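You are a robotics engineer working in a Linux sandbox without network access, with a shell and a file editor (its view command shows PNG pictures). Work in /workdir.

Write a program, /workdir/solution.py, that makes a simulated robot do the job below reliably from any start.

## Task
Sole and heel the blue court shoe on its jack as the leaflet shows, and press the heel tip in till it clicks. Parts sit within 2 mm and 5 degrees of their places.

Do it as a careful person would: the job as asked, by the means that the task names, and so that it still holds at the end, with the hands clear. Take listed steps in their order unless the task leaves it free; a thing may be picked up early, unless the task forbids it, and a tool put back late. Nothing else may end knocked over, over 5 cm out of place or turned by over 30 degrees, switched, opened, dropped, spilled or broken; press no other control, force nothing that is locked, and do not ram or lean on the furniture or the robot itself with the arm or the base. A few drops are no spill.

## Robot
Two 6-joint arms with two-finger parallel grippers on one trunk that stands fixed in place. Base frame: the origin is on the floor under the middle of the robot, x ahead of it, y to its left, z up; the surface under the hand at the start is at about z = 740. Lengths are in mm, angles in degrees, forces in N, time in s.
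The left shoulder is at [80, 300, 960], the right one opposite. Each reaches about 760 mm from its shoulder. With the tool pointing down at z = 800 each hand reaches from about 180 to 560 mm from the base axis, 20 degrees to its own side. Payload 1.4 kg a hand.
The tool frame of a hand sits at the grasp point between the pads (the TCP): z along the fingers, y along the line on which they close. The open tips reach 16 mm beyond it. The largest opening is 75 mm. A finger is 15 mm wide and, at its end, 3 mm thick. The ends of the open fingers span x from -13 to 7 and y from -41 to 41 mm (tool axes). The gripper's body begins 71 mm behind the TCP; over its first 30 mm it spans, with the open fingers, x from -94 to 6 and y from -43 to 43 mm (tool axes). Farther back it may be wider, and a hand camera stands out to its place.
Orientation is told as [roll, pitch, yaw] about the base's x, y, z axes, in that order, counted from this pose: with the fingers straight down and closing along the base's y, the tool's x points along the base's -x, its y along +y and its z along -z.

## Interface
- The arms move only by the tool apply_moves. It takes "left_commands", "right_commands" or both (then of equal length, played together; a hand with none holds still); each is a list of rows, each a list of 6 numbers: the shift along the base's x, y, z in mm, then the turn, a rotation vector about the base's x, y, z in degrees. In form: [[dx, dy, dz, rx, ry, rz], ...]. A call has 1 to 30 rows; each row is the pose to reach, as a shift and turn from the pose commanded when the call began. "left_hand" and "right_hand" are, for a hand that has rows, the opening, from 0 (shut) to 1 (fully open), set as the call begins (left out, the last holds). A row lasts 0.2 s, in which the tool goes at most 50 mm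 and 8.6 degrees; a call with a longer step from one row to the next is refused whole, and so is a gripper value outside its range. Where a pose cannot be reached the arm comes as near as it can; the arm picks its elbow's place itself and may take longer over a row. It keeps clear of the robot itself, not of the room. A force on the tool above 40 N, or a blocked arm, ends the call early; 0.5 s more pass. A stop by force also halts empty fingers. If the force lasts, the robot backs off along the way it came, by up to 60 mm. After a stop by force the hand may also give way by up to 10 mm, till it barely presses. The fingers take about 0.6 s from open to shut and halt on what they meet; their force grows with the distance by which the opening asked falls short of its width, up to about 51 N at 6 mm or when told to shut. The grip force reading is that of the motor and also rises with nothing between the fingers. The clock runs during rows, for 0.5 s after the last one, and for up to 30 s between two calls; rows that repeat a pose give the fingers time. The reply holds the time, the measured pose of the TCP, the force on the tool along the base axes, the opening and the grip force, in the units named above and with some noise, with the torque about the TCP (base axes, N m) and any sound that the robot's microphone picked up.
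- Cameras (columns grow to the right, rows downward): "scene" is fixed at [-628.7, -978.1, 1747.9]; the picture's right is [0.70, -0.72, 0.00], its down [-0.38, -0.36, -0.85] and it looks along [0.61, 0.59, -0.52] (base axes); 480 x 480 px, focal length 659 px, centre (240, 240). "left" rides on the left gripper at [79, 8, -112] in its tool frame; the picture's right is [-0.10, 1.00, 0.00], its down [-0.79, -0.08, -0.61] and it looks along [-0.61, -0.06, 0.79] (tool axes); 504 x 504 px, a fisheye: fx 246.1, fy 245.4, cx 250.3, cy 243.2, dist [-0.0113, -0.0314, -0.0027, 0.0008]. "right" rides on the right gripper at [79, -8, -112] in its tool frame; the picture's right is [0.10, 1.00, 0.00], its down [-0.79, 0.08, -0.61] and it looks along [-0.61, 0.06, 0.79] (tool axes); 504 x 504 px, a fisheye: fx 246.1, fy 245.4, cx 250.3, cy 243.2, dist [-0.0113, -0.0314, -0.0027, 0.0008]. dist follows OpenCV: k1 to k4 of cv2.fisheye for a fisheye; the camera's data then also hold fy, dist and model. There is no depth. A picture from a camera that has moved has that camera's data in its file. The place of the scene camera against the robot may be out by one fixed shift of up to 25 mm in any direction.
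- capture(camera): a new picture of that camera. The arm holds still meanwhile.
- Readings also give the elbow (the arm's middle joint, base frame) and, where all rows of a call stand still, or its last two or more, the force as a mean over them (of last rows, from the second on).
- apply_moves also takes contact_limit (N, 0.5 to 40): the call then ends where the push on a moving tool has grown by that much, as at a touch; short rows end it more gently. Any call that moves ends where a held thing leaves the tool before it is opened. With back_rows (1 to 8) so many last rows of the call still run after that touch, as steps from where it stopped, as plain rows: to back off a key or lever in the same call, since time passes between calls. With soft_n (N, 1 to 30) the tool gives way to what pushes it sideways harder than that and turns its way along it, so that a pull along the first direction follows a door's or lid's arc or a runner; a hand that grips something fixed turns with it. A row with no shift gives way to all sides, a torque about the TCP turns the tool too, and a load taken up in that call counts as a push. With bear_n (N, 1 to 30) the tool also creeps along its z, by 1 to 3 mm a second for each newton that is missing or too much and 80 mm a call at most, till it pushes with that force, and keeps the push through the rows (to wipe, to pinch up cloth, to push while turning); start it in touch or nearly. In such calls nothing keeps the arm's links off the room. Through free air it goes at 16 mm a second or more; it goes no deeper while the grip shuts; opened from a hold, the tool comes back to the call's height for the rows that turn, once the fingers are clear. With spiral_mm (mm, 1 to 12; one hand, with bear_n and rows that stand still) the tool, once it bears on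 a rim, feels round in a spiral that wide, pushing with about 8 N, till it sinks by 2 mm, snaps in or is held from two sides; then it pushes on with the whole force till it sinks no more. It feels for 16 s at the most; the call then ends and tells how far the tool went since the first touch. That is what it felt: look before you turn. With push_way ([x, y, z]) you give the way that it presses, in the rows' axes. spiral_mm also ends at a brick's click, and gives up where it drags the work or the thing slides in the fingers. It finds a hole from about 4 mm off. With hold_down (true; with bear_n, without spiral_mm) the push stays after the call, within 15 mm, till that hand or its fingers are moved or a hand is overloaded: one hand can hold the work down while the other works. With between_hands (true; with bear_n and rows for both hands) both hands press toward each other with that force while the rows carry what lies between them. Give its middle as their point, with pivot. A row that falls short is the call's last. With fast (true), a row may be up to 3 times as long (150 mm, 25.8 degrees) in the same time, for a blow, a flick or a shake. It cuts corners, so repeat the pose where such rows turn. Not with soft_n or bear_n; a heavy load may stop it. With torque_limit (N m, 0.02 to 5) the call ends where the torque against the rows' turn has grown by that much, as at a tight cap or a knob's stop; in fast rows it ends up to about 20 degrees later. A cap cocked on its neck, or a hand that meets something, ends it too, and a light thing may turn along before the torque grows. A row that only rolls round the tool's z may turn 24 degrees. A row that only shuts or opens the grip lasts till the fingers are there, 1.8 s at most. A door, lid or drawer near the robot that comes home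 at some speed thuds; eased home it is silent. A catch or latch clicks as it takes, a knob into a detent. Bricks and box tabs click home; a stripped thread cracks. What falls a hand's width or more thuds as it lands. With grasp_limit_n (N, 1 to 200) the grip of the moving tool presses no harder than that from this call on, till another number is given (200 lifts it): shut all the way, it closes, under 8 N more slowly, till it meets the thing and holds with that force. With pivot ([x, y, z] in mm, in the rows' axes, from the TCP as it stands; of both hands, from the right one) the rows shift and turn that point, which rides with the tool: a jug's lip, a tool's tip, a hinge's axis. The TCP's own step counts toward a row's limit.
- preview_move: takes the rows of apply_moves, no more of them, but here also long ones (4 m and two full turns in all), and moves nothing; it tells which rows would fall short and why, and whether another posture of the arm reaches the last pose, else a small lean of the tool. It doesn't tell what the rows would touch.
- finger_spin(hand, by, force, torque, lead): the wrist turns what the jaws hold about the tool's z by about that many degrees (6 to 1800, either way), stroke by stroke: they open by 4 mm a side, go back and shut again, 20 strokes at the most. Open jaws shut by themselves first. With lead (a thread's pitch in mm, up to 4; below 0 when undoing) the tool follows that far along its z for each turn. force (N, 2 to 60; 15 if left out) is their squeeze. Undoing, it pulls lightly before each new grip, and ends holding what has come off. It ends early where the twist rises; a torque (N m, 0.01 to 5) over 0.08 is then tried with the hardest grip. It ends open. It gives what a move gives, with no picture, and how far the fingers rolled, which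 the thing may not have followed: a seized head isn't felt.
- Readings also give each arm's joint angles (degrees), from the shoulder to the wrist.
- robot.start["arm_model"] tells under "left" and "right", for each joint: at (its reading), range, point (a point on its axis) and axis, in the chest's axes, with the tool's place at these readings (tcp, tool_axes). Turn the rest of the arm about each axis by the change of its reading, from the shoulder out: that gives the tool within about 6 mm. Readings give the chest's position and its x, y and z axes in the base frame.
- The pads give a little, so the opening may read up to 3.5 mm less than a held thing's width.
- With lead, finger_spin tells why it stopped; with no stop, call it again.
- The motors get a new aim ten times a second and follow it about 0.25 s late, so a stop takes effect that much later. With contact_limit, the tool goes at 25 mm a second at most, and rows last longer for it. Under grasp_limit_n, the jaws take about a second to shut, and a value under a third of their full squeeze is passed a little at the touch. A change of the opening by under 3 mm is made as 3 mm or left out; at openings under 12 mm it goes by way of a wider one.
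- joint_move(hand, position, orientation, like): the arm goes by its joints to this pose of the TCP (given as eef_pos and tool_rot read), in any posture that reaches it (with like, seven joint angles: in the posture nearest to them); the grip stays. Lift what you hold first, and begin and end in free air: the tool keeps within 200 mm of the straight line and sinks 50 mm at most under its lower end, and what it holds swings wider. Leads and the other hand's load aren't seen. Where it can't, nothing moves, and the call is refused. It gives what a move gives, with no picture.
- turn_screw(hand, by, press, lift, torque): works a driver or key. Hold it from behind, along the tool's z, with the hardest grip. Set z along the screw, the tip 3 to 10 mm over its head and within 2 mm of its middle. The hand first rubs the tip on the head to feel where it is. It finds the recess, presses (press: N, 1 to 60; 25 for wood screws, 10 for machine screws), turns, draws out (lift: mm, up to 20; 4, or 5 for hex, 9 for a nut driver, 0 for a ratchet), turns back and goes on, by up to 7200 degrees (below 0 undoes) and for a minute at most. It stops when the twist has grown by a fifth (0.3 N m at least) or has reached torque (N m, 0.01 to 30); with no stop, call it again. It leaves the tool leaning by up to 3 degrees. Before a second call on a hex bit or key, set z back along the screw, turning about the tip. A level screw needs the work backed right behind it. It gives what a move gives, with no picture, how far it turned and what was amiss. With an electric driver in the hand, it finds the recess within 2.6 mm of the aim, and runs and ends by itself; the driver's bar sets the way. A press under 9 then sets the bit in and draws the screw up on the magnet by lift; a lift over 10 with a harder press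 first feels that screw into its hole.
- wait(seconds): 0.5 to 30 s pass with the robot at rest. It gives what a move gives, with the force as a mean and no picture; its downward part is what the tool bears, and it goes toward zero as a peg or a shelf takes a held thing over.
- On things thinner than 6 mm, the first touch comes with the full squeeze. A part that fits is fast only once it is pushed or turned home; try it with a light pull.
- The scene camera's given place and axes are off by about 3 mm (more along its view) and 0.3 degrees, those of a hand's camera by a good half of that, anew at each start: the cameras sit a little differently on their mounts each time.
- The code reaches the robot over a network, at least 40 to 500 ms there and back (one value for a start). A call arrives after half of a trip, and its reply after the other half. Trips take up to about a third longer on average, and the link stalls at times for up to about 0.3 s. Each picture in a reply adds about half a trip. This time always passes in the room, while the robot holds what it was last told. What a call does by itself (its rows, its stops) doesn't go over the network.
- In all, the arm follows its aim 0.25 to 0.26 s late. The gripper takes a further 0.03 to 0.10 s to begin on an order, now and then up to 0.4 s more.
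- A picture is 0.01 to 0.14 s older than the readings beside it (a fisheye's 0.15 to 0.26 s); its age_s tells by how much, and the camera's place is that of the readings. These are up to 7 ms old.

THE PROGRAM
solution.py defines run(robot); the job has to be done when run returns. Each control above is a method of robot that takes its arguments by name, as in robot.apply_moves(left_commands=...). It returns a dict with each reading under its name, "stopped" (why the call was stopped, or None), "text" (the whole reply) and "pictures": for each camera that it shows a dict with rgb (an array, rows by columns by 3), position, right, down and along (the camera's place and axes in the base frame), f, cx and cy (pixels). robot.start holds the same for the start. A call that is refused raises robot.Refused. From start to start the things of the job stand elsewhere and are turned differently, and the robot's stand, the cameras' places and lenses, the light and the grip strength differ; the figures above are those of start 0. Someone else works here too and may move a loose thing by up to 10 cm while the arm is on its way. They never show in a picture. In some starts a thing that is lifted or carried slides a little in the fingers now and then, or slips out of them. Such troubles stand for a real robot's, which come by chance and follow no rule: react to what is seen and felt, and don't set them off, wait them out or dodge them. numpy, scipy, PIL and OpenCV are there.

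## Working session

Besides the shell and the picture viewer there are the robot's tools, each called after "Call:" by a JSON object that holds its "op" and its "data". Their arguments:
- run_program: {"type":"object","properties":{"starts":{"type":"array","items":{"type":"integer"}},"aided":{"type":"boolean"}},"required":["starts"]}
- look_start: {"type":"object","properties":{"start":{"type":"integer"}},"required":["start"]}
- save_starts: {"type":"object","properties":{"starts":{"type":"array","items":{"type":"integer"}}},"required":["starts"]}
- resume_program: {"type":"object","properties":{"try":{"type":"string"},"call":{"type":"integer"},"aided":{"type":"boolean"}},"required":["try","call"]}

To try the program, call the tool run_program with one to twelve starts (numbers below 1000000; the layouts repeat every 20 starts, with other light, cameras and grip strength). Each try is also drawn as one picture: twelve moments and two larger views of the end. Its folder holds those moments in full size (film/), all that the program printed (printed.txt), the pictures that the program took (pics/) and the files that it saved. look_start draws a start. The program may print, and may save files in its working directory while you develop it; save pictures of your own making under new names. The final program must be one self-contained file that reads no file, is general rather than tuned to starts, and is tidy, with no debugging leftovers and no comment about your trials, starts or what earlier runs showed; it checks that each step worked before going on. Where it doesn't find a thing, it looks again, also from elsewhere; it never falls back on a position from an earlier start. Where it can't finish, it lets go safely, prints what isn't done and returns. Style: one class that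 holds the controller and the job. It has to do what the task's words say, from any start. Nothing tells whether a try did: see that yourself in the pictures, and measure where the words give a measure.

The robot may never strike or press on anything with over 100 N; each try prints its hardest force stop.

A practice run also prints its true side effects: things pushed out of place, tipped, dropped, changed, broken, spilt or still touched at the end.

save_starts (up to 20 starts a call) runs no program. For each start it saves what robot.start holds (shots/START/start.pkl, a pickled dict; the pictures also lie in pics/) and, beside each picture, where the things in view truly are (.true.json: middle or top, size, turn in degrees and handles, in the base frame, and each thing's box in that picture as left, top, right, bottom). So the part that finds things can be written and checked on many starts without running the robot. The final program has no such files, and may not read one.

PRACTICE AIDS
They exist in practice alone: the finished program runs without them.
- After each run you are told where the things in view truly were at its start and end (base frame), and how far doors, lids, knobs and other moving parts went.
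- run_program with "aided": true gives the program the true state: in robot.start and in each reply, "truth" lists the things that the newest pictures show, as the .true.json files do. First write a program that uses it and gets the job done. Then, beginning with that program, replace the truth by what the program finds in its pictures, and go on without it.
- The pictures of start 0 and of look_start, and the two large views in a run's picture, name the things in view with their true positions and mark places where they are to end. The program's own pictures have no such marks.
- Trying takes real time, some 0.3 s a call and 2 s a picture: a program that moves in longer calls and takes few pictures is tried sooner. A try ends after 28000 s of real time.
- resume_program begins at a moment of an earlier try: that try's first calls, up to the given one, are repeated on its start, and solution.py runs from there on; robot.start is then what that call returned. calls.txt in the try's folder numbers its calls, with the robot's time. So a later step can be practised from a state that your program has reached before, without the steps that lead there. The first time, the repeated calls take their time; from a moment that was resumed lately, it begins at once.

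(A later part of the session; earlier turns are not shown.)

```bash
cd /workdir; awk '{printf "%s:%s:%s ", $1,$2,substr($4,1,1)} END{print ""}' runs/023_start106/calls.txt | fold -w 200; grep -n joint_move runs/023_start106/calls.txt; ls runs/023_start106/film runs/023_start106/pics | head -30; ls runs/023_start106/pics | wc -l
```

```text
1:1.0:j 2:3.9:a 3:4.0:c 4:10.4:a 5:10.6:c 6:12.8:a 7:12.9:c 8:17.0:a 9:17.2:c 10:19.9:a 11:20.1:c 12:25.1:a 13:25.3:c 14:28.6:a 15:28.8:c 16:31.1:a 17:31.2:c 18:34.3:a 19:35.2:j 20:38.5:a 21:38.7:c 22
:40.5:a 23:40.7:c 24:43.0:a 25:43.2:c 26:45.6:a 27:45.8:c 28:50.7:a 29:50.9:c 30:54.4:a 31:54.6:c 32:68.8:a 33:69.0:c 34:73.4:a 35:76.3:a 36:76.4:c 37:79.1:a 38:79.3:c 39:81.0:a 40:83.5:a 41:83.7:c 42
:86.4:a 43:88.9:a 44:91.4:a 45:93.8:a 46:96.3:a 47:98.8:a 48:101.3:a 49:103.8:a 50:104.0:c 51:106.8:a 52:109.2:a 53:111.7:a 54:114.2:a 55:116.7:a 56:119.2:a 57:121.7:a 58:124.2:a 59:124.3:c 60:127.0:a
 61:129.5:a 62:132.0:a 63:134.5:a 64:137.0:a 65:139.5:a 66:142.0:a 67:144.4:a 68:144.6:c 69:146.1:a 70:148.2:a 71:148.4:c 72:152.9:a 73:153.1:c 74:156.0:a 75:160.1:a 76:160.3:c 77:161.2:c 78:162.9:a 7
9:163.1:c 80:163.9:c 81:167.1:a 82:169.6:a 83:172.1:a 84:174.6:a 85:174.8:c 86:175.5:c 87:177.6:a 88:177.8:c 89:178.6:c 90:180.8:a 91:181.0:c 92:181.6:c 93:184.8:a 94:184.9:c 95:185.5:c 96:187.6:a 97:
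187.8:c 98:188.3:c 99:190.2:a 100:190.4:c 101:191.3:c 102:192.9:a 103:193.1:c 104:193.9:c 105:195.7:a 106:197.6:a 107:197.8:c 108:198.6:c 109:203.1:a 110:206.1:a 111:206.3:c 112:209.0:a 113:209.2:c 11
4:210.8:a 115:213.3:a 116:213.5:c 117:216.4:a 118:216.6:c 119:218.7:a 120:220.6:a 121:220.8:c 122:225.1:a 123:225.3:c 124:228.2:a 125:232.4:a 126:232.6:c 127:233.2:c 128:235.1:a 129:235.3:c 130:235.9:
c 131:238.9:a 132:239.0:c 133:239.7:c 134:241.4:a 135:241.6:c 136:242.2:c 137:244.2:a 138:244.4:c 139:245.2:c 140:247.4:a 141:249.3:a 142:249.5:c 143:249.9:c 144:253.9:a 145:256.8:a 146:256.9:c 147:25
9.7:a 148:259.8:c 149:261.3:a 150:263.8:a 151:264.0:c 152:266.7:a 153:266.9:c 154:268.4:a 155:270.3:a 156:270.5:c 157:274.8:a 158:275.0:c 159:278.0:a 160:281.8:a 161:282.0:c 162:282.7:c 163:284.1:a 16
4:284.2:c 165:284.7:c 166:287.4:a 167:289.9:a 168:292.4:a 169:294.9:a 170:297.4:a 171:299.8:a 172:302.3:a 173:302.5:c 174:303.3:c 175:306.1:a 176:308.6:a 177:311.1:a 178:313.6:a 179:316.0:a 180:318.5:
a 181:321.0:a 182:321.2:c 183:321.6:c 184:323.6:a 185:323.8:c 186:324.6:c 187:326.4:a 188:326.6:c 189:327.2:c 190:330.0:a 191:330.2:c 192:330.9:c 193:332.8:a 194:333.0:c 195:333.7:c 196:335.9:a 197:33
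6.0:c 198:336.9:c 199:338.2:a 200:338.4:c 201:339.2:c 202:340.7:a 203:342.5:a 204:342.7:c 205:343.2:c 206:347.4:a 207:351.2:a 208:351.3:c 209:354.2:a 210:354.4:c 211:356.1:a 212:358.6:a 213:358.8:c 21
4:361.5:a 215:361.7:c 216:363.8:a 217:365.7:a 218:365.9:c 219:370.5:a 220:370.7:c 221:373.7:a 222:378.8:a 223:378.9:c 224:379.6:c 225:381.2:a 226:381.6:c 227:382.2:c 228:385.2:a 229:387.7:a 230:390.2:
a 231:392.7:a 232:395.1:a 233:395.3:c 234:395.9:c 235:398.9:a 236:399.1:c 237:399.7:c 238:401.9:a 239:402.1:c 240:402.7:c 241:404.5:a 242:404.7:c 243:405.3:c 244:407.4:a 245:409.3:a 246:409.5:c 247:41
0.1:c 248:414.5:a 249:418.4:a 250:418.6:c 251:422.7:a 252:422.9:c 253:426.8:a 254:426.9:c 255:431.9:c 256:434.4:a 257:434.6:c 258:437.3:a 259:437.5:c 260:439.1:a 261:441.6:a 262:441.7:c 263:444.4:a 26
4:444.6:c 265:446.6:a 266:448.6:a 267:448.8:c 268:454.9:a 269:455.1:c 270:458.0:a 271:458.2:c 272:460.9:a 273:462.6:a 274:463.9:a 275:465.9:a 276:466.1:c 277:470.4:a 278:476.5:a 279:478.8:a 280:479.7:
j 281:484.4:a 282:488.2:a 283:488.4:c 284:491.7:a 285:491.9:c 286:494.6:a 287:494.8:c 288:498.3:c 289:502.7:a 290:508.5:a 291:510.8:a 292:511.7:j 293:516.4:a 294:519.7:a 295:519.9:c 296:525.6:a 297:52
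5.8:c 298:530.9:a 299:531.0:c 300:536.0:c 301:540.5:a 302:545.8:a 303:548.0:a 304:549.1:j 305:554.0:a 306:557.5:a 307:557.7:c 308:562.6:a 309:562.8:c 310:567.8:a 311:567.9:c 312:572.8:c 313:576.0:a 31
4:576.2:c 315:579.0:a 316:579.2:c 317:580.8:a 318:583.3:a 319:583.5:c 320:586.2:a 321:586.4:c 322:588.5:a 323:590.3:a 324:590.5:c 325:593.0:a 326:593.2:c 327:595.9:a 328:596.1:c 329:598.8:a 330:600.5:
a 331:601.7:a 332:603.6:a 333:603.8:c 334:606.9:a 335:607.1:c 336:609.8:a 337:610.0:c 338:611.5:a 339:613.9:a 340:614.1:c 341:616.8:a 342:617.0:c 343:618.9:a 344:620.8:a 345:621.0:c 346:622.7:a 347:62
2.9:c 348:625.7:a 349:625.8:c 350:628.7:a 351:630.2:a 352:631.5:a 353:633.3:a 354:633.5:c 355:636.7:a 356:636.9:c 357:639.6:a 358:639.8:c 359:641.5:a 360:644.0:a 361:644.1:c 362:646.8:a 363:647.0:c 36
4:648.5:a 365:650.4:a 366:650.6:c 367:652.3:a 368:652.5:c 369:655.2:a 370:655.4:c 371:658.3:a 372:659.8:a 373:661.0:a 374:663.0:a 375:663.1:c 376:669.7:a 377:669.9:c 378:672.7:a 379:672.9:c 380:674.5:
a 381:677.0:a 382:677.3:c 383:680.1:a 384:680.3:c 385:682.0:a 386:684.0:a 387:684.1:c 388:686.1:a 389:686.3:c 390:689.2:a 391:689.4:c 392:692.4:a 393:694.1:a 394:695.4:a 395:697.2:a 396:697.4:c 397:70
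3.2:a 398:709.1:a 399:709.3:c 400:712.0:a 401:712.2:c 402:713.9:a 403:716.4:a 404:716.6:c 405:719.4:a 406:719.5:c 407:721.2:a 408:723.1:a 409:723.3:c 410:725.1:a 411:725.3:c 412:728.0:a 413:728.2:c 41
4:730.9:a 415:732.4:a 416:734.1:a 417:736.0:a 418:736.2:c 419:738.0:a 420:738.2:c 421:740.9:a 422:741.1:c 423:742.6:a 424:745.1:a 425:745.3:c 426:748.0:a 427:750.6:a 428:750.8:c 429:752.3:a 430:754.1:
a 431:754.3:c 432:758.7:a 433:758.8:c 434:761.8:a 435:766.4:a 436:766.6:c 437:767.2:c 438:768.6:a 439:768.8:c 440:769.4:c 441:772.2:a 442:774.8:a 443:777.2:a 444:779.7:a 445:782.2:a 446:782.5:c 447:78
3.1:c 448:785.2:a 449:785.4:c 450:786.0:c 451:789.0:a 452:789.2:c 453:789.8:c 454:791.4:a 455:793.3:a 456:793.5:c 457:794.2:c 458:799.3:a 459:802.5:a 460:802.6:c 461:805.4:a 462:805.6:c 463:807.8:a 46
4:810.3:a 465:810.7:c 466:813.4:a 467:813.6:c 468:815.1:a 469:817.0:a 470:817.2:c 471:821.4:a 472:821.6:c 473:824.6:a 474:829.3:a 475:829.5:c 476:830.0:c 477:831.5:a 478:831.7:c 479:832.2:c 480:835.3:
a 481:837.8:a 482:840.3:a 483:840.5:c 484:841.1:c 485:844.0:a 486:846.5:a 487:849.0:a 488:851.5:a 489:854.0:a 490:856.5:a 491:856.7:c 492:857.2:c 493:860.2:a 494:862.6:a 495:865.1:a 496:865.3:c 497:86
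6.0:c 498:867.9:a 499:868.1:c 500:868.8:c 501:871.1:a 502:871.3:c 503:871.9:c 504:873.5:a 505:873.6:c 506:874.2:c 507:876.9:a 508:878.8:a 509:879.0:c 510:879.5:c 511:883.8:a 512:886.5:a 513:886.7:c 51
4:888.5:a 515:888.7:c 516:892.6:a 517:892.7:c 518:897.4:c 519:903.7:a 520:903.9:c 521:906.6:a 522:906.8:c 523:908.4:a 524:910.9:a 525:911.1:c 526:913.9:a 527:914.0:c 528:915.6:a 529:917.5:a 530:917.7:
c 531:923.8:a 532:924.0:c 533:926.7:a 534:933.8:a 535:935.9:a 536:937.0:j 537:940.3:a 538:940.5:c 539:942.6:a 540:942.8:c 541:943.2:c 542:948.1:c 543:948.6:c 544:956.1:a 545:957.2:a 546:957.4:c 547:96
0.2:a 548:967.6:a 549:967.8:c 550:968.2:c 551:969.6:a 552:969.8:c 553:970.1:c 554:972.9:a 555:975.4:a 556:977.9:a 557:980.4:a 558:980.6:c 559:981.0:c 560:983.0:a 561:983.2:c 562:983.5:c 563:985.4:a 56
4:985.5:c 565:985.8:c 566:987.4:a 567:989.3:a 568:989.4:c 569:989.8:c 570:996.7:a 571:999.5:a 572:999.7:c 573:1002.4:a 574:1002.6:c 575:1004.0:a 576:1006.5:a 577:1006.7:c 578:1009.4:a 579:1011.8:a 580
:1012.0:c 581:1014.0:a 582:1015.9:a 583:1016.0:c 584:1022.3:a 585:1022.5:c 586:1025.3:a 587:1029.6:a 588:1029.8:c 589:1030.3:c 590:1031.7:a 591:1031.8:c 592:1032.2:c 593:1035.1:a 594:1037.6:a 595:1040
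.1:a 596:1042.6:a 597:1042.7:c 598:1043.2:c 599:1045.1:a 600:1045.2:c 601:1045.7:c 602:1047.6:a 603:1048.8:a 604:1049.0:c 605:1049.7:c 606:1053.7:a 607:1055.0:a 608:1056.3:a 609:1058.1:a 610:1059.6:a 
611:1060.8:a 612:1062.7:a 613:1062.9:c 614:1064.1:j 615:1067.6:a 
1:1 1.0 s joint_move
19:19 35.2 s joint_move
280:280 479.7 s joint_move
292:292 511.7 s joint_move
304:304 549.1 s joint_move
536:536 937.0 s joint_move
614:614 1064.1 s joint_move
runs/023_start106/film:
00_0s.png
01_46s.png
02_96s.png
03_127s.png
04_182s.png
05_257s.png
06_356s.png
07_498s.png
08_682s.png
09_799s.png
10_936s.png
11_1068s.png

runs/023_start106/pics:
000_left.json
000_left.png
000_right.json
000_right.png
000_scene.json
000_scene.png
003_left.json
003_left.png
006_left.json
006_left.png
008_left.json
008_left.png
011_left.json
011_left.png
013_left.json
526
```

View /workdir/runs/023_start106/film.png

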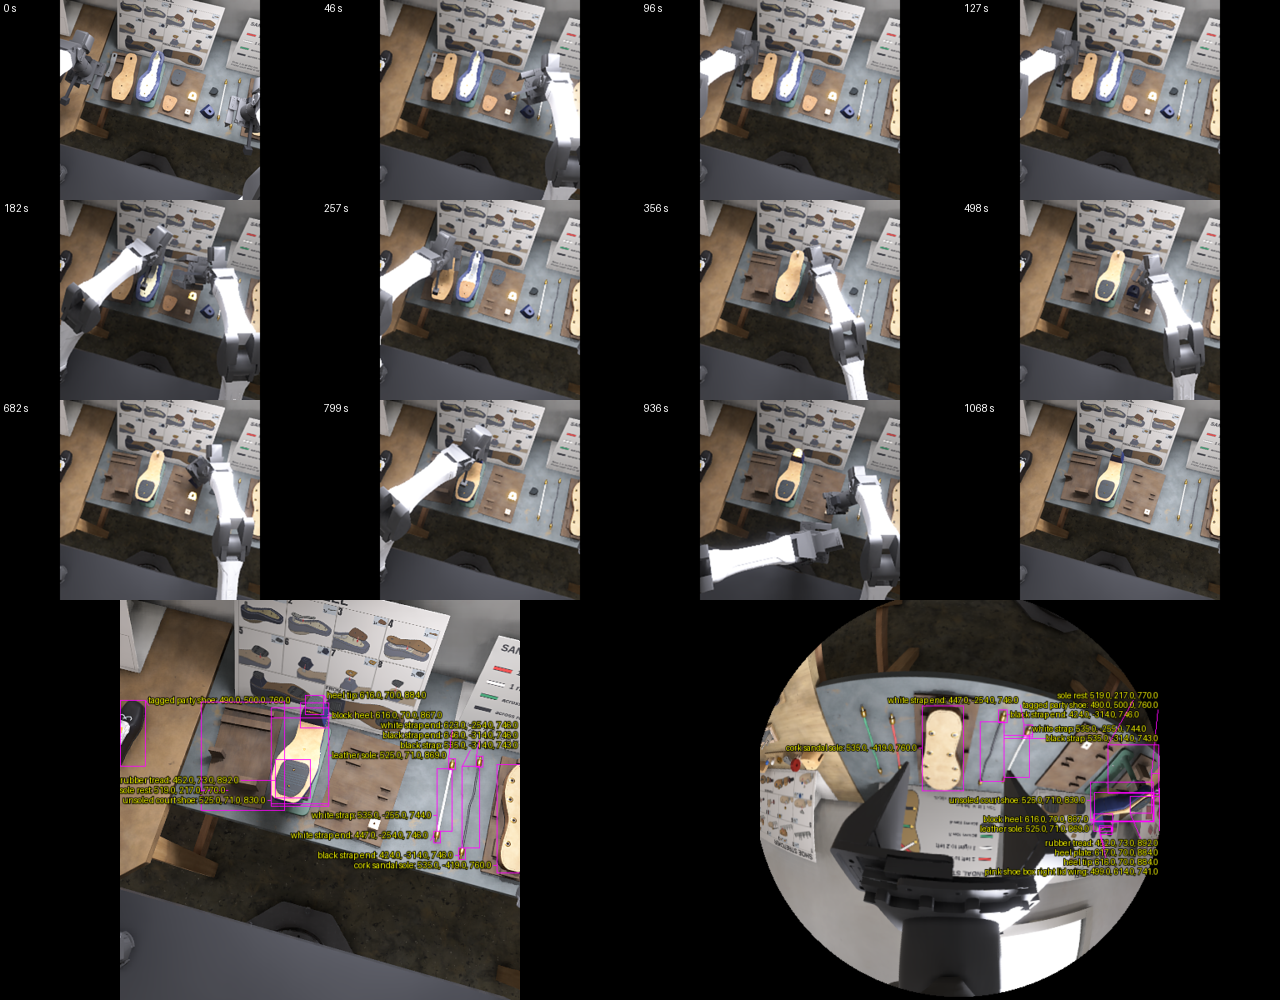

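View /workdir/runs/023_start106/film/10_936s.png

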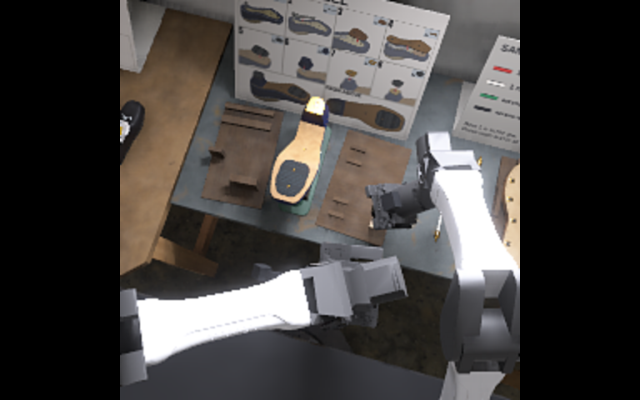

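```bash
cd /workdir; cat wrapper.py; cat tracing.py; cat src/d_a_space.py; sed -n 60,150p src/a_geometry.py
```

```text
import sys; sys.path.insert(0,'/workdir')
from tracing import *
def run(robot):
    c=Traced(Logged(robot)); guarded(c,c.work)
"""dev only: a Cobbler that logs what it does to trace.txt and pickles estimates"""
from replay import *
import traceback
def f(a,d=1): return '['+' '.join(('%.'+str(d)+'f')%x for x in np.ravel(a))+']'
def where(k,T): return '%s t%.0f h%.0f'%(f(carry(T,core_of(k)),0),tilt(T),heading(T))
class Traced(Cobbler):
    def __init__(s,r):
        super().__init__(r); s.opened(); s.cur=None; s.tr={}
    def opened(s): s.out=open('trace.txt','w'); s.est=open('est.pk','wb'); s.t0=time.time()
    def say(s,*a): print(s.robot.n,*a,file=s.out,flush=True)
    def __getstate__(s): return {k:v for k,v in vars(s).items() if k not in('robot','out','est','lens','views')}
    def checkpoint(s): pickle.dump(s.__getstate__(),open(f'state{s.robot.n}.pk','wb'))
    def status(s):
        k=s.cur
        if k not in s.poses: return ''
        if k in s.holder_of:
            T=inverse(s.grip)@inverse(s.poses[k]) if hasattr(s,'grip') else np.eye(4); o='in %s %s'%(f(carry(T,13*Z)-13*Z),f(rotation_vector(T),0))
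        else: o='at '+where(k,s.pose(k))
        if np.abs(s.offsets(k)[:,:2]).max()<25: o+=' off %s r%s'%(f(s.offsets(k)),f(rotation_vector(inverse(s.pose('shoe'))@s.pose(k))))
        return o
    def observe(s,view,hand,name,loose=False):
        v=super().observe(view,hand,name,loose)
        if (v.points>12 and (not v.good or name in('shoe',s.cur))) or loose: s.fits.append('%s%s %.2f/%d'%(name[:3],'' if v.good else '!',v.quality,v.points))
        return v
    def look(s,hand,loose=None):
        t=time.process_time(); s.fits=[]; r=super().look(hand,loose); tr=truths(s.robot.last).get(s.cur)
        s.say(' look',hand[0],' '.join(s.fits),'|',s.status(),'| T %s t%.0f h%.0f'%(f(tr['centre']),tr.get('tilt',0),tr['yaw']%360-180) if tr else '')
        v=s.views[-1]; pickle.dump((s.robot.n,hand,v.pose,{k:s.pose(k) for k in [*s.poses,*SIDE]},v.balls,dict(s.opening),dict(s.q),dict(s.lag),s.state.copy(),s.cur),s.est); s.est.flush()
        return r
    def note(s,o):
        super().note(o); x=[l for l in o['text'].split('\n') if not l.startswith(('clock','left_','right_','left joints','right joints','chest','stops so far')) and l]
        if x: s.say('  REPLY',[y[:90] for y in x])
    def glide(s,hand,goal,way=Z):
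        super().glide(hand,goal,way); s.say('  glide',hand[0],f(s.pose(hand)[:3,3]-goal[:3,3]))
    def slide(s,hand,goal,step=6):
        a=s.pose(hand); super().slide(hand,goal,step); s.say('  slide',hand[0],f(goal[:3,3]-a[:3,3]),'miss',f(s.pose(hand)[:3,3]-goal[:3,3]),'F',f(s.reply[hand+'_wrist_force'],0))
    def try_travel(s,hand,goal,opening=None):
        t=time.process_time(); r=super().try_travel(hand,goal,opening); s.say(' travel',hand[0],f(goal[:3,3],0),'miss '+f(s.pose(hand)[:3,3]-goal[:3,3],0) if r else 'NO WAY','%.1fs'%(time.process_time()-t)); return r
    def set_fingers(s,hand,o):
        super().set_fingers(hand,o); s.say(' fingers',hand[0],'%.1f ->'%o,s.opening[hand],s.reply[hand+'_finger_force'])
    def identify(s,name,spots,square=False,hints=()):
        t=time.process_time(); r=super().identify(name,spots,square,hints); s.say(' identify',name,r and 'score %.2f/%d at %s'%(r.score,r.points,where(name,r.pose)),'%.1fs'%(time.process_time()-t)); return r
    def pick(s,name,hand,grip,width):
        s.grip=grip; s.say('PICK',name,hand,'way',f(grip[:3,2],2),'close',f(grip[:3,1],2),'at',f(carry(grip,13*Z),0),'width %.1f'%width); return super().pick(name,hand,grip,width)
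    def fit(s,name,base,seat): s.say('FIT',name,base); return super().fit(name,base,seat)
    def send(s,hand,aims,opening=None):
        r=super().send(hand,aims,opening)
        if getattr(s,'pressing',0): s.say('   push',f(s.pose(hand)[:3,3]),'F',f(s.reply[hand+'_wrist_force'],0),s.opening[hand])
        return r
    def anchor(s,hand):
        a=s.pose(hand); t=s.reply['clock']; super().anchor(hand); s.say(' anchor',hand[0],f(s.pose(hand)[:3,3]-a[:3,3]),hand in s.adrift,'%.1fs'%(s.reply['clock']-t))
    def press(s,hand): s.say('PRESS',hand); return super().press(hand)
    def push(s,hand,forces):
        s.pressing=1
        try: return super().push(hand,forces)
        finally: s.pressing=0
    def advance(s,name):
        s.checkpoint(); s.say('ADVANCE',name)
        try: return super().advance(name)
        except (RuntimeError,s.robot.Refused) as e: s.say('MISHAP',e); raise
    def mount(s,name): s.cur=name; s.checkpoint(); s.say('MOUNT',name,'clock',s.reply['clock'],'real %.0f'%(time.time()-s.t0)); return super().mount(name)
def announce(n):
    def g(s,*a,**k):
        s.say(n.upper(),*[x for x in a if isinstance(x,str)]); return getattr(Cobbler,n)(s,*a,**k)
    setattr(Traced,n,g)
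for n in ('set_down','put_aside','find','confirm','find_in_hand','retreat','clear_hands','release','thread'): announce(n)
def guarded(c,job):
    try: job()
    except Overtime: print('dev cap'); c.say('OVERTIME')
    except Exception: t=traceback.format_exc(); c.say(t); print(t[-300:])
    c.say('END clock',c.reply['clock'],'real %.0f'%(time.time()-c.t0))
def resumed(robot,run,n):
    c=Traced.__new__(Traced); c.__dict__.update(pickle.load(open(f'/workdir/runs/{run}/state{n}.pk','rb'))); c.robot=Logged(robot); c.robot.n=n
    c.opened(); c.views=[]; c.lens=prepare(unpack(pickle.load(open(f'/workdir/runs/{run}/log.pk','rb'))[2])['pictures']['left']) if 0 else prepare(pickle.load(open('/workdir/shots/0/start.pkl','rb'))['pictures']['left']); return c


# ---------------------------------------------------------------- room taken up by the things and the hands

TABLE = 740
SEAT_HEIGHT = 844
BOXES = {  # x, y and z ranges in each thing's frame; for BENT things z counts from the arch
    'shoe': [(-214, -95, -43, 46, -45, 2.5), (-95, 28, -33, 31, -120, 2.5), (-205, -95, -26, 26, -150, 0),
             (-7, 7, -5, 5, 0, 42), (-185, -93, -6, 6, 0, 11)],
    'shank': [(-118, 13, -13, 12, 0, 2.5)],
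    'cork': [(-198, -128, -27, 31, 39.5, 42)],
    'sole': [(-211, -95, -40, 43, 2.5, 6.5), (-95, 27, -32, 29, 2.5, 6.5)],
    'tread': [(-203, -130, -28, 32, 46, 49.5)],
    'heel': [(-30, 26, -28, 28, 6.5, 14), (-26, 22, -23, 23, 14, 24), (-22, 18, -19, 19, 24, 38.3)],
    'plate': [(-18, 17, -17.5, 17.5, 38.3, 41.3)],
    'tip': [(-18, 17, -17.5, 17.5, 41.8, 49.6), (-2, 2, -2, 2, 30, 42)],
    'holder': [(-11, 11, -11, 11, 25.8, 41.8)],
    'board': [(-120, 120, -78, 78, -20, 0), (-95, -41, 22, 58, 0, 10), (35, 89, 22, 58, 0, 10), (-15, 13, -59, -37, 0, 10)],
    'rest': [(-120, 120, -70, 70, -20, 0), (-110, -5, -70, 70, 0, 48)],
    'leaflet': [(0, 150, -235, 235, -50, 315), (12, 150, -700, 700, -50, 315)],
    'trunk': [(-200, 180, -480, 480, 790, 856), (-200, 125, -480, 480, 0, 1020)],
    'bench': [(-900, 900, -900, 900, -99, 0), (-400, 400, 340, 900, 0, 45), (-400, 400, -900, -430, 0, 35),
              (320, 900, -900, 900, 0, 900)],
    'anything': [(-220, 220, -380, 380, -200, 0)]}
BENT = ('shoe', 'shank', 'sole')
FLOORS = ('bench', 'board', 'rest')
REACH = 16.1  # of the fingertips beyond the TCP
CAMERA = {hand: frame([79, 7.65 * s, -112.3], np.array([[-.0975 * s, .9952, 0], [-.7872, -.0771 * s, -.6118],
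                                                        [-.6089, -.0597 * s, .791]]).T) for hand, s in SIDE.items()}


def box_distance(name, T, points):
    p = carry(inverse(T), points.reshape(-1, 3))
    if name in BENT:
        p[:, 2] -= arch(p[:, 0])
    nearest = np.full(len(p), np.inf)
    for box in np.reshape(BOXES[name], (-1, 3, 2)):
        d = np.maximum(box[:, 0] - p, p - box[:, 1])
        nearest = np.minimum(nearest, np.linalg.norm(np.maximum(d, 0), axis=1) + np.minimum(d.max(1), 0))
    return nearest.reshape(points.shape[:-1])


def finger_points(opening, count=3):
    """Points along the edges of both fingers, for one opening or many."""
    rings = np.concatenate([finger_rings(0, side) for side in (1, -1)], 1)
    rings[2, :, 2] = REACH
    edges = np.r_[np.linspace(rings[0], rings[1], count)[:-1], np.linspace(rings[1], rings[2], count)]
    return (edges + np.multiply.outer(opening, np.repeat([Y, -Y], 4, 0) / 2)[..., None, :, :]).reshape(np.shape(opening) + (-1, 3))


def finger_distance(points, opening):
    """About how far points in the tool's frame lie from its fingers."""
    x, y, z = np.moveaxis(points, -1, 0)
    far, thick = (np.interp(z, FINGER[:, 0], FINGER[:, k]) for k in (2, 4))
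    return np.max([z - REACH, x - 7, (far - x) * .75, opening / 2 - np.abs(y), np.abs(y) - opening / 2 - thick], 0)


def hand_balls(hand):
    body = [(x, y, -82, 17) for x in (-82, -44, -6) for y in (-31, 0, 31)]
    camera = [(*corner, 1) for corner in carry(CAMERA[hand], list(product((-10, 10), (-10, 10), (-21, -1))))]
    return np.array(body + camera + [(-44, 0, -120, 38), (86, 8.5 * SIDE[hand], -121.5, 11), (20, 0, -121, 9), (50, 0, -121, 9)])


def arm_balls(hand, q, riding):
    """Balls (centres, radii) that fill the arm at joint angles q, with those that ride on the tool."""
    T, points, axes = arm_chain(hand, q)
    (elbow, wrist, knuckle), (across, _, inward) = np.moveaxis(points, -2, 0)[2:5], np.moveaxis(axes, -2, 0)[2:5]
    hump = elbow + 55 * np.cross(unit(wrist - elbow), across)
    forearm = [hump + t * (wrist - hump) for t in (.05, .3, .55, .8, 1)]
    motor = [knuckle + t * (wrist - knuckle) - 58 * inward for t in (.05, .5)]
    centres = np.concatenate([carry(T, riding[:, :3]), np.stack([elbow, *forearm, knuckle, *motor], -2)], -2)
    return centres, np.r_[riding[:, 3], 50, 48, 42, 42, 44, 45, 40, 42, 42]


def ball_distance(points, centres, radii):
    squares = (points ** 2).sum(-1)[..., None] - 2 * points @ centres.T + (centres ** 2).sum(-1)
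    return (np.sqrt(np.maximum(squares, 0)) - radii).min(-1)


def arm_gap(first, second):
    """The distance between two arms, each given by its balls."""
    return (ball_distance(first[0], *second) - first[1]).min(-1)

def adjoint(T):
    R = T[:3, :3]
    return np.block([[R, skew(T[:3, 3]) @ R], [np.zeros((3, 3)), R]])


def rotation_vector(T):
    return Rotation.from_matrix(T[..., :3, :3]).as_rotvec() / DEG


def twist_of(T):
    return np.r_[T[:3, 3], rotation_vector(T) * DEG]


def tilt(T):
    return np.arccos(np.clip(T[..., 2, 2], -1, 1)) / DEG


def heading(T):
    return np.arctan2(T[..., 1, 0] - T[..., 0, 1], T[..., 0, 0] + T[..., 1, 1]) / DEG


def spread(shift, degrees):
    return np.r_[np.broadcast_to(shift, 3), np.broadcast_to(degrees, 3) * DEG]


# ---------------------------------------------------------------- the arms

SIDE = {'left': 1, 'right': -1}
OTHER = {'left': 'right', 'right': 'left'}
DOWN = turn(Y, 180)
LINKS = np.array([20, 264, 252.24, 74])
ELBOW_BEND = 13.76 * DEG
FLANGE = np.array([44, 0, 166.3])
JOINT_LOW = np.array([-100, -60, 30, -85, -82, -114]) * DEG
JOINT_HIGH = np.array([100, 112, 163, 86, 82, 114]) * DEG
JOINT_SPARE = np.array([9, 5, 11, 1.5, 5, 3.5]) * DEG  # how far a move may go beyond these limits of a plan


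def arm_chain(hand, q):
    """Tool pose, a point on each joint's axis and the axes, for joint angles q."""
    q1, q2, q3, q4, q5, q6 = np.moveaxis(q, -1, 0)
    swing = turn(Z, q1 / DEG)
    out, across = swing[..., :3, 0], swing[..., :3, 1]
    points = [np.array([60, 300 * SIDE[hand], 960]) + 0 * out]
    for length, a in zip(LINKS, (np.pi / 2 + 0 * q1, q2, q2 + q3 - ELBOW_BEND, q2 + q3 + q4)):
        points.append(points[-1] + length * (np.sin(a)[..., None] * out + np.cos(a)[..., None] * Z))
    wrist = swing @ turn(Y, (q2 + q3 + q4) / DEG - 180)
    T = wrist @ turn(X, -q5 / DEG) @ turn(Z, -q6 / DEG) @ DOWN
    T[..., :3, 3] = points[-1] + T[..., :3, :3] @ FLANGE
    axes = [Z + 0 * out, across, across, across, -wrist[..., :3, 0], T[..., :3, 2]]
    return T, np.stack(points + points[-1:], -2), np.stack(axes, -2)


def arm_joints(hand, T):
    """Joint angles for tool poses; a pose out of reach gets a nearly straight elbow."""
    w = T[..., :3, 3] - T[..., :3, :3] @ FLANGE - [60, 300 * SIDE[hand], 960]
    q1 = np.arctan2(w[..., 1], w[..., 0])
    M = turn(Z, -q1 / DEG) @ T @ DOWN
    pitch = np.arctan2(M[..., 0, 2], M[..., 2, 2]) + np.pi
    r = np.hypot(w[..., 0], w[..., 1]) - LINKS[0] - LINKS[3] * np.sin(pitch)
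    z = w[..., 2] - LINKS[3] * np.cos(pitch)
    a, b = LINKS[1:3]
    bend = np.arccos(np.clip((r * r + z * z - a * a - b * b) / (2 * a * b), -1, .995))
    q2 = np.arctan2(r, z) - np.arctan2(b * np.sin(bend), a + b * np.cos(bend))
    q3 = bend + ELBOW_BEND
    q5, q6 = np.arcsin(np.clip(M[..., 1, 2], -1, 1)), np.arctan2(-M[..., 1, 0], M[..., 1, 1])
    return np.stack([q1, q2, q3, pitch - q2 - q3, q5, q6], -1)


def joint_room(q):
    return np.minimum(q - JOINT_LOW, JOINT_HIGH - q).min(-1) / DEG


def joint_twists(points, axes):
    return np.c_[np.cross(points, axes), axes].T


def gravity_torques(T, points, axes):
    masses = ((points[1:3].mean(0), 1.4, 1), (points[2:4].mean(0), 1, 2), (points[4], .5, 3),
              (carry(T, [-44, 0, -110]), 1, 5))
    return sum((np.cross(c - points, -9.81e-3 * m * Z) * axes).sum(1) * (np.arange(6) <= k) for c, m, k in masses)


def read_joints(hand, reply):
    """Joint angles that agree best with both the joint and the position readings."""
    s = -SIDE[hand]
    q = (np.delete(reply[hand + '_joint angles'], 2) - [0, 0, 0, 0, 90, 0]) * [s, 1, 1, 1, s, s] * DEG
    T, points, axes = arm_chain(hand, q)
    J = np.cross(axes, T[:3, 3] - points).T
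    return q + J.T @ np.linalg.solve(J @ J.T + 5000 * np.eye(3), reply[hand + '_eef_pos'] - T[:3, 3])
```

```bash
cd /workdir; cp wrapper.py solution.py; cat tr.sh; cat replay.py | head -60
```

```text
#!/bin/bash
# tr.sh RUN from to [grep -v pattern]
awk -v a=$2 -v b=$3 '$1>=a && $1<=b' runs/$1/trace.txt | grep -vE "${4:-XXXX}" | sed -E 's/ [a-z]{3}! [0-9.]+\/[0-9]+//g; s/ \| in / in /; s/\.0 / /g; s/\.0\]/]/g; s/-0([] ])/0\1/g; s/  +/ /g' | cut -c1-170
"""dev only: feed a log to the estimator"""
from harness import *
from cobbler import *
import cobbler as cb
from mont import mont
NAMES={'steel shank':'shank','leather sole':'sole','cork filler':'cork','rubber tread':'tread','block heel':'heel','heel plate':'plate','heel tip':'tip','unsoled court shoe':'shoe'}
def truths(o): return {NAMES.get(t['name'],t['name']):t for t in o.get('truth',[])}
def steps(L,c):
    """yields (i,hand,picture,truth,tag) for captures, keeps c's readings and aims"""
    for i,(n,k,o,t) in enumerate(L):
        if n=='apply_moves':
            for h in SIDE:
                if h+'_commands' in k:
                    r=np.array(k[h+'_commands'][-1]); T=arm_chain(h,c.aim[h])[0]
                    c.aim[h]=arm_joints(h,frame(T[:3,3]+r[:3],Rotation.from_rotvec(r[3:],degrees=True).as_matrix()@T[:3,:3]))
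        if 'left_eef_pos' in o and n!='start': c.note(o)
        if n in('capture','start'):
            for h,p in o['pictures'].items():
                if h!='scene': yield i,h,p,truths(o),t
def overlay(view,rgb,items,size=None,n=400,g=.7):
    """items: (name,mesh,pose); crop round the first one; upright"""
    E=[outline(view,*it) for it in items]; u=E[0].pixels if len(E[0].pixels) else np.array([[250,150.]])
    m=(u.min(0)+u.max(0))/2; s=size or max(np.ptp(u,axis=0).max()*1.25,60); k=n/s
    A=np.array([[-k,0,n/2+k*m[0]],[0,-k,n/2+k*m[1]]]); im=cv2.warpAffine((255*(rgb/255.)**g).astype(np.uint8),A,(n,n),flags=cv2.INTER_CUBIC)
    for e,col in zip(E,[(255,0,0),(0,255,0),(0,255,255),(255,0,255),(255,255,0)]*3):
        for x,y in (e.pixels@A[:,:2].T+A[:,2]+.5).astype(int):
            if 0<=x<n and 0<=y<n: im[y,x:x+1+(k>3)]=col
    return im
```

Call:
{"op": "run_program", "data": {"starts": [106,138], "aided": true}}

```text
start 106: the program ran to its end; ended at 845 s after 502 calls; force stops 0; side effects: none; picture: runs/024_start106/film.png
truly, at the start (base frame, mm): steel shank middle [553.0, 273.0, 779.0], turned -176.0 degrees; leather sole middle [520.0, 192.0, 782.0], turned -176.0 degrees; cork filler middle [452.0, -28.0, 759.0], turned 176.0 degrees; rubber tread middle [582.0, -36.0, 760.0], turned 176.0 degrees; block heel middle [463.0, -206.0, 756.0], turned 54.0 degrees; heel plate middle [513.0, -120.0, 759.0], turned 176.0 degrees; heel tip middle [560.0, -213.0, 748.0], turned 70.0 degrees; black strap end middle [424.0, -314.0, 746.0], turned -90.0 degrees; white strap end middle [447.0, -254.0, 746.0], turned -90.0 degrees; black strap middle [535.0, -314.0, 743.0]; sole rest middle [518.0, 217.0, 770.0], turned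 -176.0 degrees; white strap middle [535.0, -255.0, 744.0]; cork sandal sole middle [535.0, -419.0, 760.0], turned 0.0 degrees; tagged party shoe middle [490.0, 500.0, 760.0], turned -2.0 degrees; white strap end middle [623.0, -254.0, 746.0], turned -90.0 degrees; unsoled court shoe middle [525.0, 71.0, 830.0], turned -180.0 degrees
truly, at the end (base frame, mm): leather sole middle [525.0, 71.0, 869.0], turned 180.0 degrees; rubber tread middle [452.0, 73.0, 892.0], turned -180.0 degrees; block heel middle [616.0, 70.0, 867.0], turned -180.0 degrees; heel plate middle [616.0, 71.0, 884.0], turned -180.0 degrees; heel tip middle [616.0, 70.0, 884.0], turned 178.0 degrees; black strap end middle [424.0, -314.0, 746.0], turned -90.0 degrees; tagged party shoe middle [490.0, 500.0, 760.0], turned -2.0 degrees; white strap end middle [447.0, -254.0, 746.0], turned -90.0 degrees; cork sandal sole middle [535.0, -419.0, 760.0], turned 0.0 degrees; black strap middle [535.0, -314.0, 743.0]; white strap middle [535.0, -255.0, 744.0]; sole rest middle [518.0, 216.0, 770.0], turned -176.0 degrees; pink shoe box right lid wing middle [499.0, 614.0, 741.0], turned to 0.0 degrees (shut 90.0, open 0.0); black strap end middle [646.0, -314.0, 746.0], turned -90.0 degrees; white strap end middle [623.0, -254.0, 746.0], turned -90.0 degrees; unsoled court shoe middle [525.0, 71.0, 830.0], turned -180.0 degrees
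truly, parts that move: pink shoe box right lid wing turns from 90 (shut) to 0 (open) degrees: 0 at the start, 0 to 0 on the way, 0 at the end; pink shoe box right inner wall turns from 90 (shut) to 0 (open) degrees: 0 at the start, 0 to 0 on the way, 0 at the end; pink shoe box right wall top turns from 90 (shut) to 0 (open) degrees: 0 at the start, 0 to 0 on the way, 0 at the end; pink shoe box right outer wall turns from 90 (shut) to 0 (open) degrees: 0 at the start, 0 to 0 on the way, 0 at the end; pink shoe box right back ear turns from 90 (shut) to 0 (open) degrees: 0 at the start, 0 to 0 on the way, 0 at the end; pink shoe box right front ear turns from 90 (shut) to 0 (open) degrees: -0 at the start, -0 to -0 on the way, -0 at the end
Trying again: the plate does not seem to sit right.
The shoe is soled and heeled, and the tip has clicked home.

start 138: the program ran to its end; ended at 662 s after 334 calls; force stops 0; side effects: none; picture: runs/024_start138/film.png
truly, at the start (base frame, mm): steel shank middle [554.0, 200.0, 779.0], turned -178.0 degrees; leather sole middle [517.0, 120.0, 782.0], turned -178.0 degrees; cork filler middle [448.0, -134.0, 759.0], turned -178.0 degrees; rubber tread middle [578.0, -130.0, 760.0], turned -178.0 degrees; block heel middle [606.0, -294.0, 756.0], turned 66.0 degrees; heel plate middle [518.0, -220.0, 759.0], turned -178.0 degrees; heel tip middle [446.0, -331.0, 748.0], turned -91.0 degrees; white strap end middle [476.0, -352.0, 746.0], turned -91.0 degrees; black strap end middle [424.0, -414.0, 746.0], turned -90.0 degrees; tagged party shoe middle [490.0, 400.0, 760.0], turned -2.0 degrees; pink shoe box right inner wall middle [298.0, 426.0, 741.0], turned to 0.0 degrees (shut 90.0,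 open 0.0); white strap middle [564.0, -354.0, 744.0]; parts board middle [517.0, -172.0, 752.0], turned -88.0 degrees; black strap middle [535.0, -414.0, 743.0]; pink shoe box right wall top middle [298.0, 460.0, 741.0], turned to 0.0 degrees (shut 90.0, open 0.0); sole rest middle [516.0, 145.0, 770.0], turned -178.0 degrees
truly, at the end (base frame, mm): leather sole middle [525.0, -30.0, 869.0], turned 180.0 degrees; rubber tread middle [565.0, -117.0, 760.0], turned -179.0 degrees; block heel middle [606.0, -294.0, 756.0], turned 66.0 degrees; heel plate middle [518.0, -220.0, 759.0], turned -178.0 degrees; heel tip middle [446.0, -331.0, 748.0], turned -91.0 degrees; pink shoe box right inner wall middle [298.0, 426.0, 741.0], turned to 0.0 degrees (shut 90.0, open 0.0); pink shoe box right wall top middle [298.0, 460.0, 741.0], turned to 0.0 degrees (shut 90.0, open 0.0); black strap end middle [424.0, -414.0, 746.0], turned -90.0 degrees; tagged party shoe middle [490.0, 400.0, 760.0], turned -2.0 degrees; white strap end middle [476.0, -352.0, 746.0], turned -91.0 degrees; pink shoe box right lid wing middle [499.0, 514.0, 741.0], turned to 0.0 degrees (shut 90.0, open 0.0); black strap middle [535.0, -414.0, 743.0]; cork sandal sole middle [535.0, -519.0, 760.0], turned 0.0 degrees; white strap middle [564.0, -354.0, 744.0]; pink shoe box lid middle [497.0, 635.0, 741.0], turned to -0.0 degrees (shut 90.0, open 0.0); parts board middle [517.0, -172.0, 752.0], turned -88.0 degrees
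truly, parts that move: pink shoe box right inner wall turns from 90 (shut) to 0 (open) degrees: 0 at the start, 0 to 0 on the way, 0 at the end; pink shoe box right wall top turns from 90 (shut) to 0 (open) degrees: 0 at the start, 0 to 0 on the way, 0 at the end; pink shoe box right outer wall turns from 90 (shut) to 0 (open) degrees: 0 at the start, 0 to 0 on the way, 0 at the end; pink shoe box right back ear turns from 90 (shut) to 0 (open) degrees: 0 at the start, 0 to 0 on the way, 0 at the end; pink shoe box right front ear turns from 90 (shut) to 0 (open) degrees: -0 at the start, -0 to -0 on the way, -0 at the end; pink shoe box right lid wing turns from 90 (shut) to 0 (open) degrees: 0 at the start, 0 to 0 on the way, 0 at the end; pink shoe box lid turns from 90 (shut) to 0 (open) degrees: -0 at the start, -0 to -0 on the way, -0 at the end
Trying again: the tread has left the fingers.
Trying again: no hand can take the tread.
Trying again: no hand can take the tread.
Trying again: no hand can take the tread.
Trying again: no hand can take the tread.
Trying again: no hand can take the tread.
Trying again: no hand can take the tread.
Trying again: no hand can take the tread.
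Trying again: no hand can take the tread.
Trying again: no hand can take the tread.
Trying again: no hand can take the tread.
Trying again: no hand can take the tread.
Trying again: no hand can take the tread.
Trying again: no hand can take the tread.
Not done: tread, heel, plate, tip.
```

```bash
cd /workdir; cp /tmp/solution_023.py solution.py; for r in runs/024_*; do echo $r; grep -E "MOUNT|END|MISHAP|REPLY|PRESS|PICK|FIT" $r/trace.txt | cut -c1-220; done
```

```text
runs/024_start106
34 MOUNT shank clock 73.0 real 94
34 PICK shank left way [0.54 0.00 -0.84] close [0.00 1.00 0.00] at [-23 -0 4] width 24.1
69 FIT shank shoe
111 MOUNT cork clock 201.4 real 276
112 PICK cork left way [0.26 -0.01 -0.97] close [0.05 1.00 0.00] at [-148 1 41] width 58.3
124 FIT cork shoe
146 MOUNT sole clock 253.7 real 365
147 PICK sole left way [0.50 0.03 -0.87] close [-0.04 1.00 0.02] at [-62 -4 20] width 54.6
159 FIT sole shoe
203 MOUNT tread clock 334.4 real 489
204 PICK tread right way [0.57 -0.03 -0.82] close [0.05 1.00 0.00] at [-152 2 52] width 58.0
219 FIT tread shoe
243 MOUNT heel clock 400.2 real 607
251 PICK heel right way [0.00 0.50 -0.87] close [-1.00 0.00 0.00] at [-1 2 35] width 36.5
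273 PICK heel left way [0.64 0.00 -0.77] close [0.00 1.00 0.00] at [-5 0 36] width 34.9
286 FIT heel shoe
320 MOUNT plate clock 537.8 real 813
321 PICK plate left way [0.64 0.00 -0.77] close [0.00 1.00 0.00] at [-5 0 44] width 34.8
333 FIT plate shoe
365 MISHAP the plate does not seem to sit right
373 PICK plate left way [0.74 0.00 -0.68] close [0.00 1.00 0.00] at [-5 0 45] width 34.8
385 FIT plate shoe
410 MOUNT tip clock 681.2 real 1071
418 PICK tip right way [-0.68 0.00 -0.74] close [-0.00 -1.00 0.00] at [-9 0 51] width 34.9
430 FIT tip holder
459 PICK tip left way [0.64 0.00 -0.77] close [0.00 1.00 0.00] at [-5 0 51] width 34.9
471 FIT tip shoe
493 PRESS left
495   REPLY ['heard: snap']
502 END clock 844.8 real 1403
runs/024_start138
34 MOUNT shank clock 80.0 real 115
34 PICK shank left way [0.64 0.04 -0.77] close [-0.04 1.00 0.02] at [-67 -4 20] width 19.2
46 FIT shank shoe
108 MOUNT cork clock 181.6 real 287
109 PICK cork right way [0.26 -0.01 -0.97] close [0.05 1.00 0.00] at [-148 1 41] width 58.3
121 FIT cork shoe
150 MOUNT sole clock 247.1 real 395
151 PICK sole left way [0.64 0.02 -0.77] close [-0.02 1.00 0.01] at [-71 -4 23] width 57.1
163 FIT sole shoe
217 MOUNT tread clock 337.1 real 542
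218 PICK tread right way [0.38 -0.02 -0.92] close [0.05 1.00 0.00] at [-152 2 51] width 58.0
231 FIT tread shoe
232   REPLY ['heard: thud', 'stopped in row 5 (right hand): the held thing left the tool; the commanded pose is now the']
232 MISHAP the tread has left the fingers
247 MISHAP no hand can take the tread
254 MISHAP no hand can take the tread
261 MISHAP no hand can take the tread
268 MISHAP no hand can take the tread
276 MISHAP no hand can take the tread
283 MISHAP no hand can take the tread
290 MISHAP no hand can take the tread
297 MISHAP no hand can take the tread
305 MISHAP no hand can take the tread
312 MISHAP no hand can take the tread
319 MISHAP no hand can take the tread
326 MISHAP no hand can take the tread
333 MISHAP no hand can take the tread
334 END clock 661.5 real 970
```

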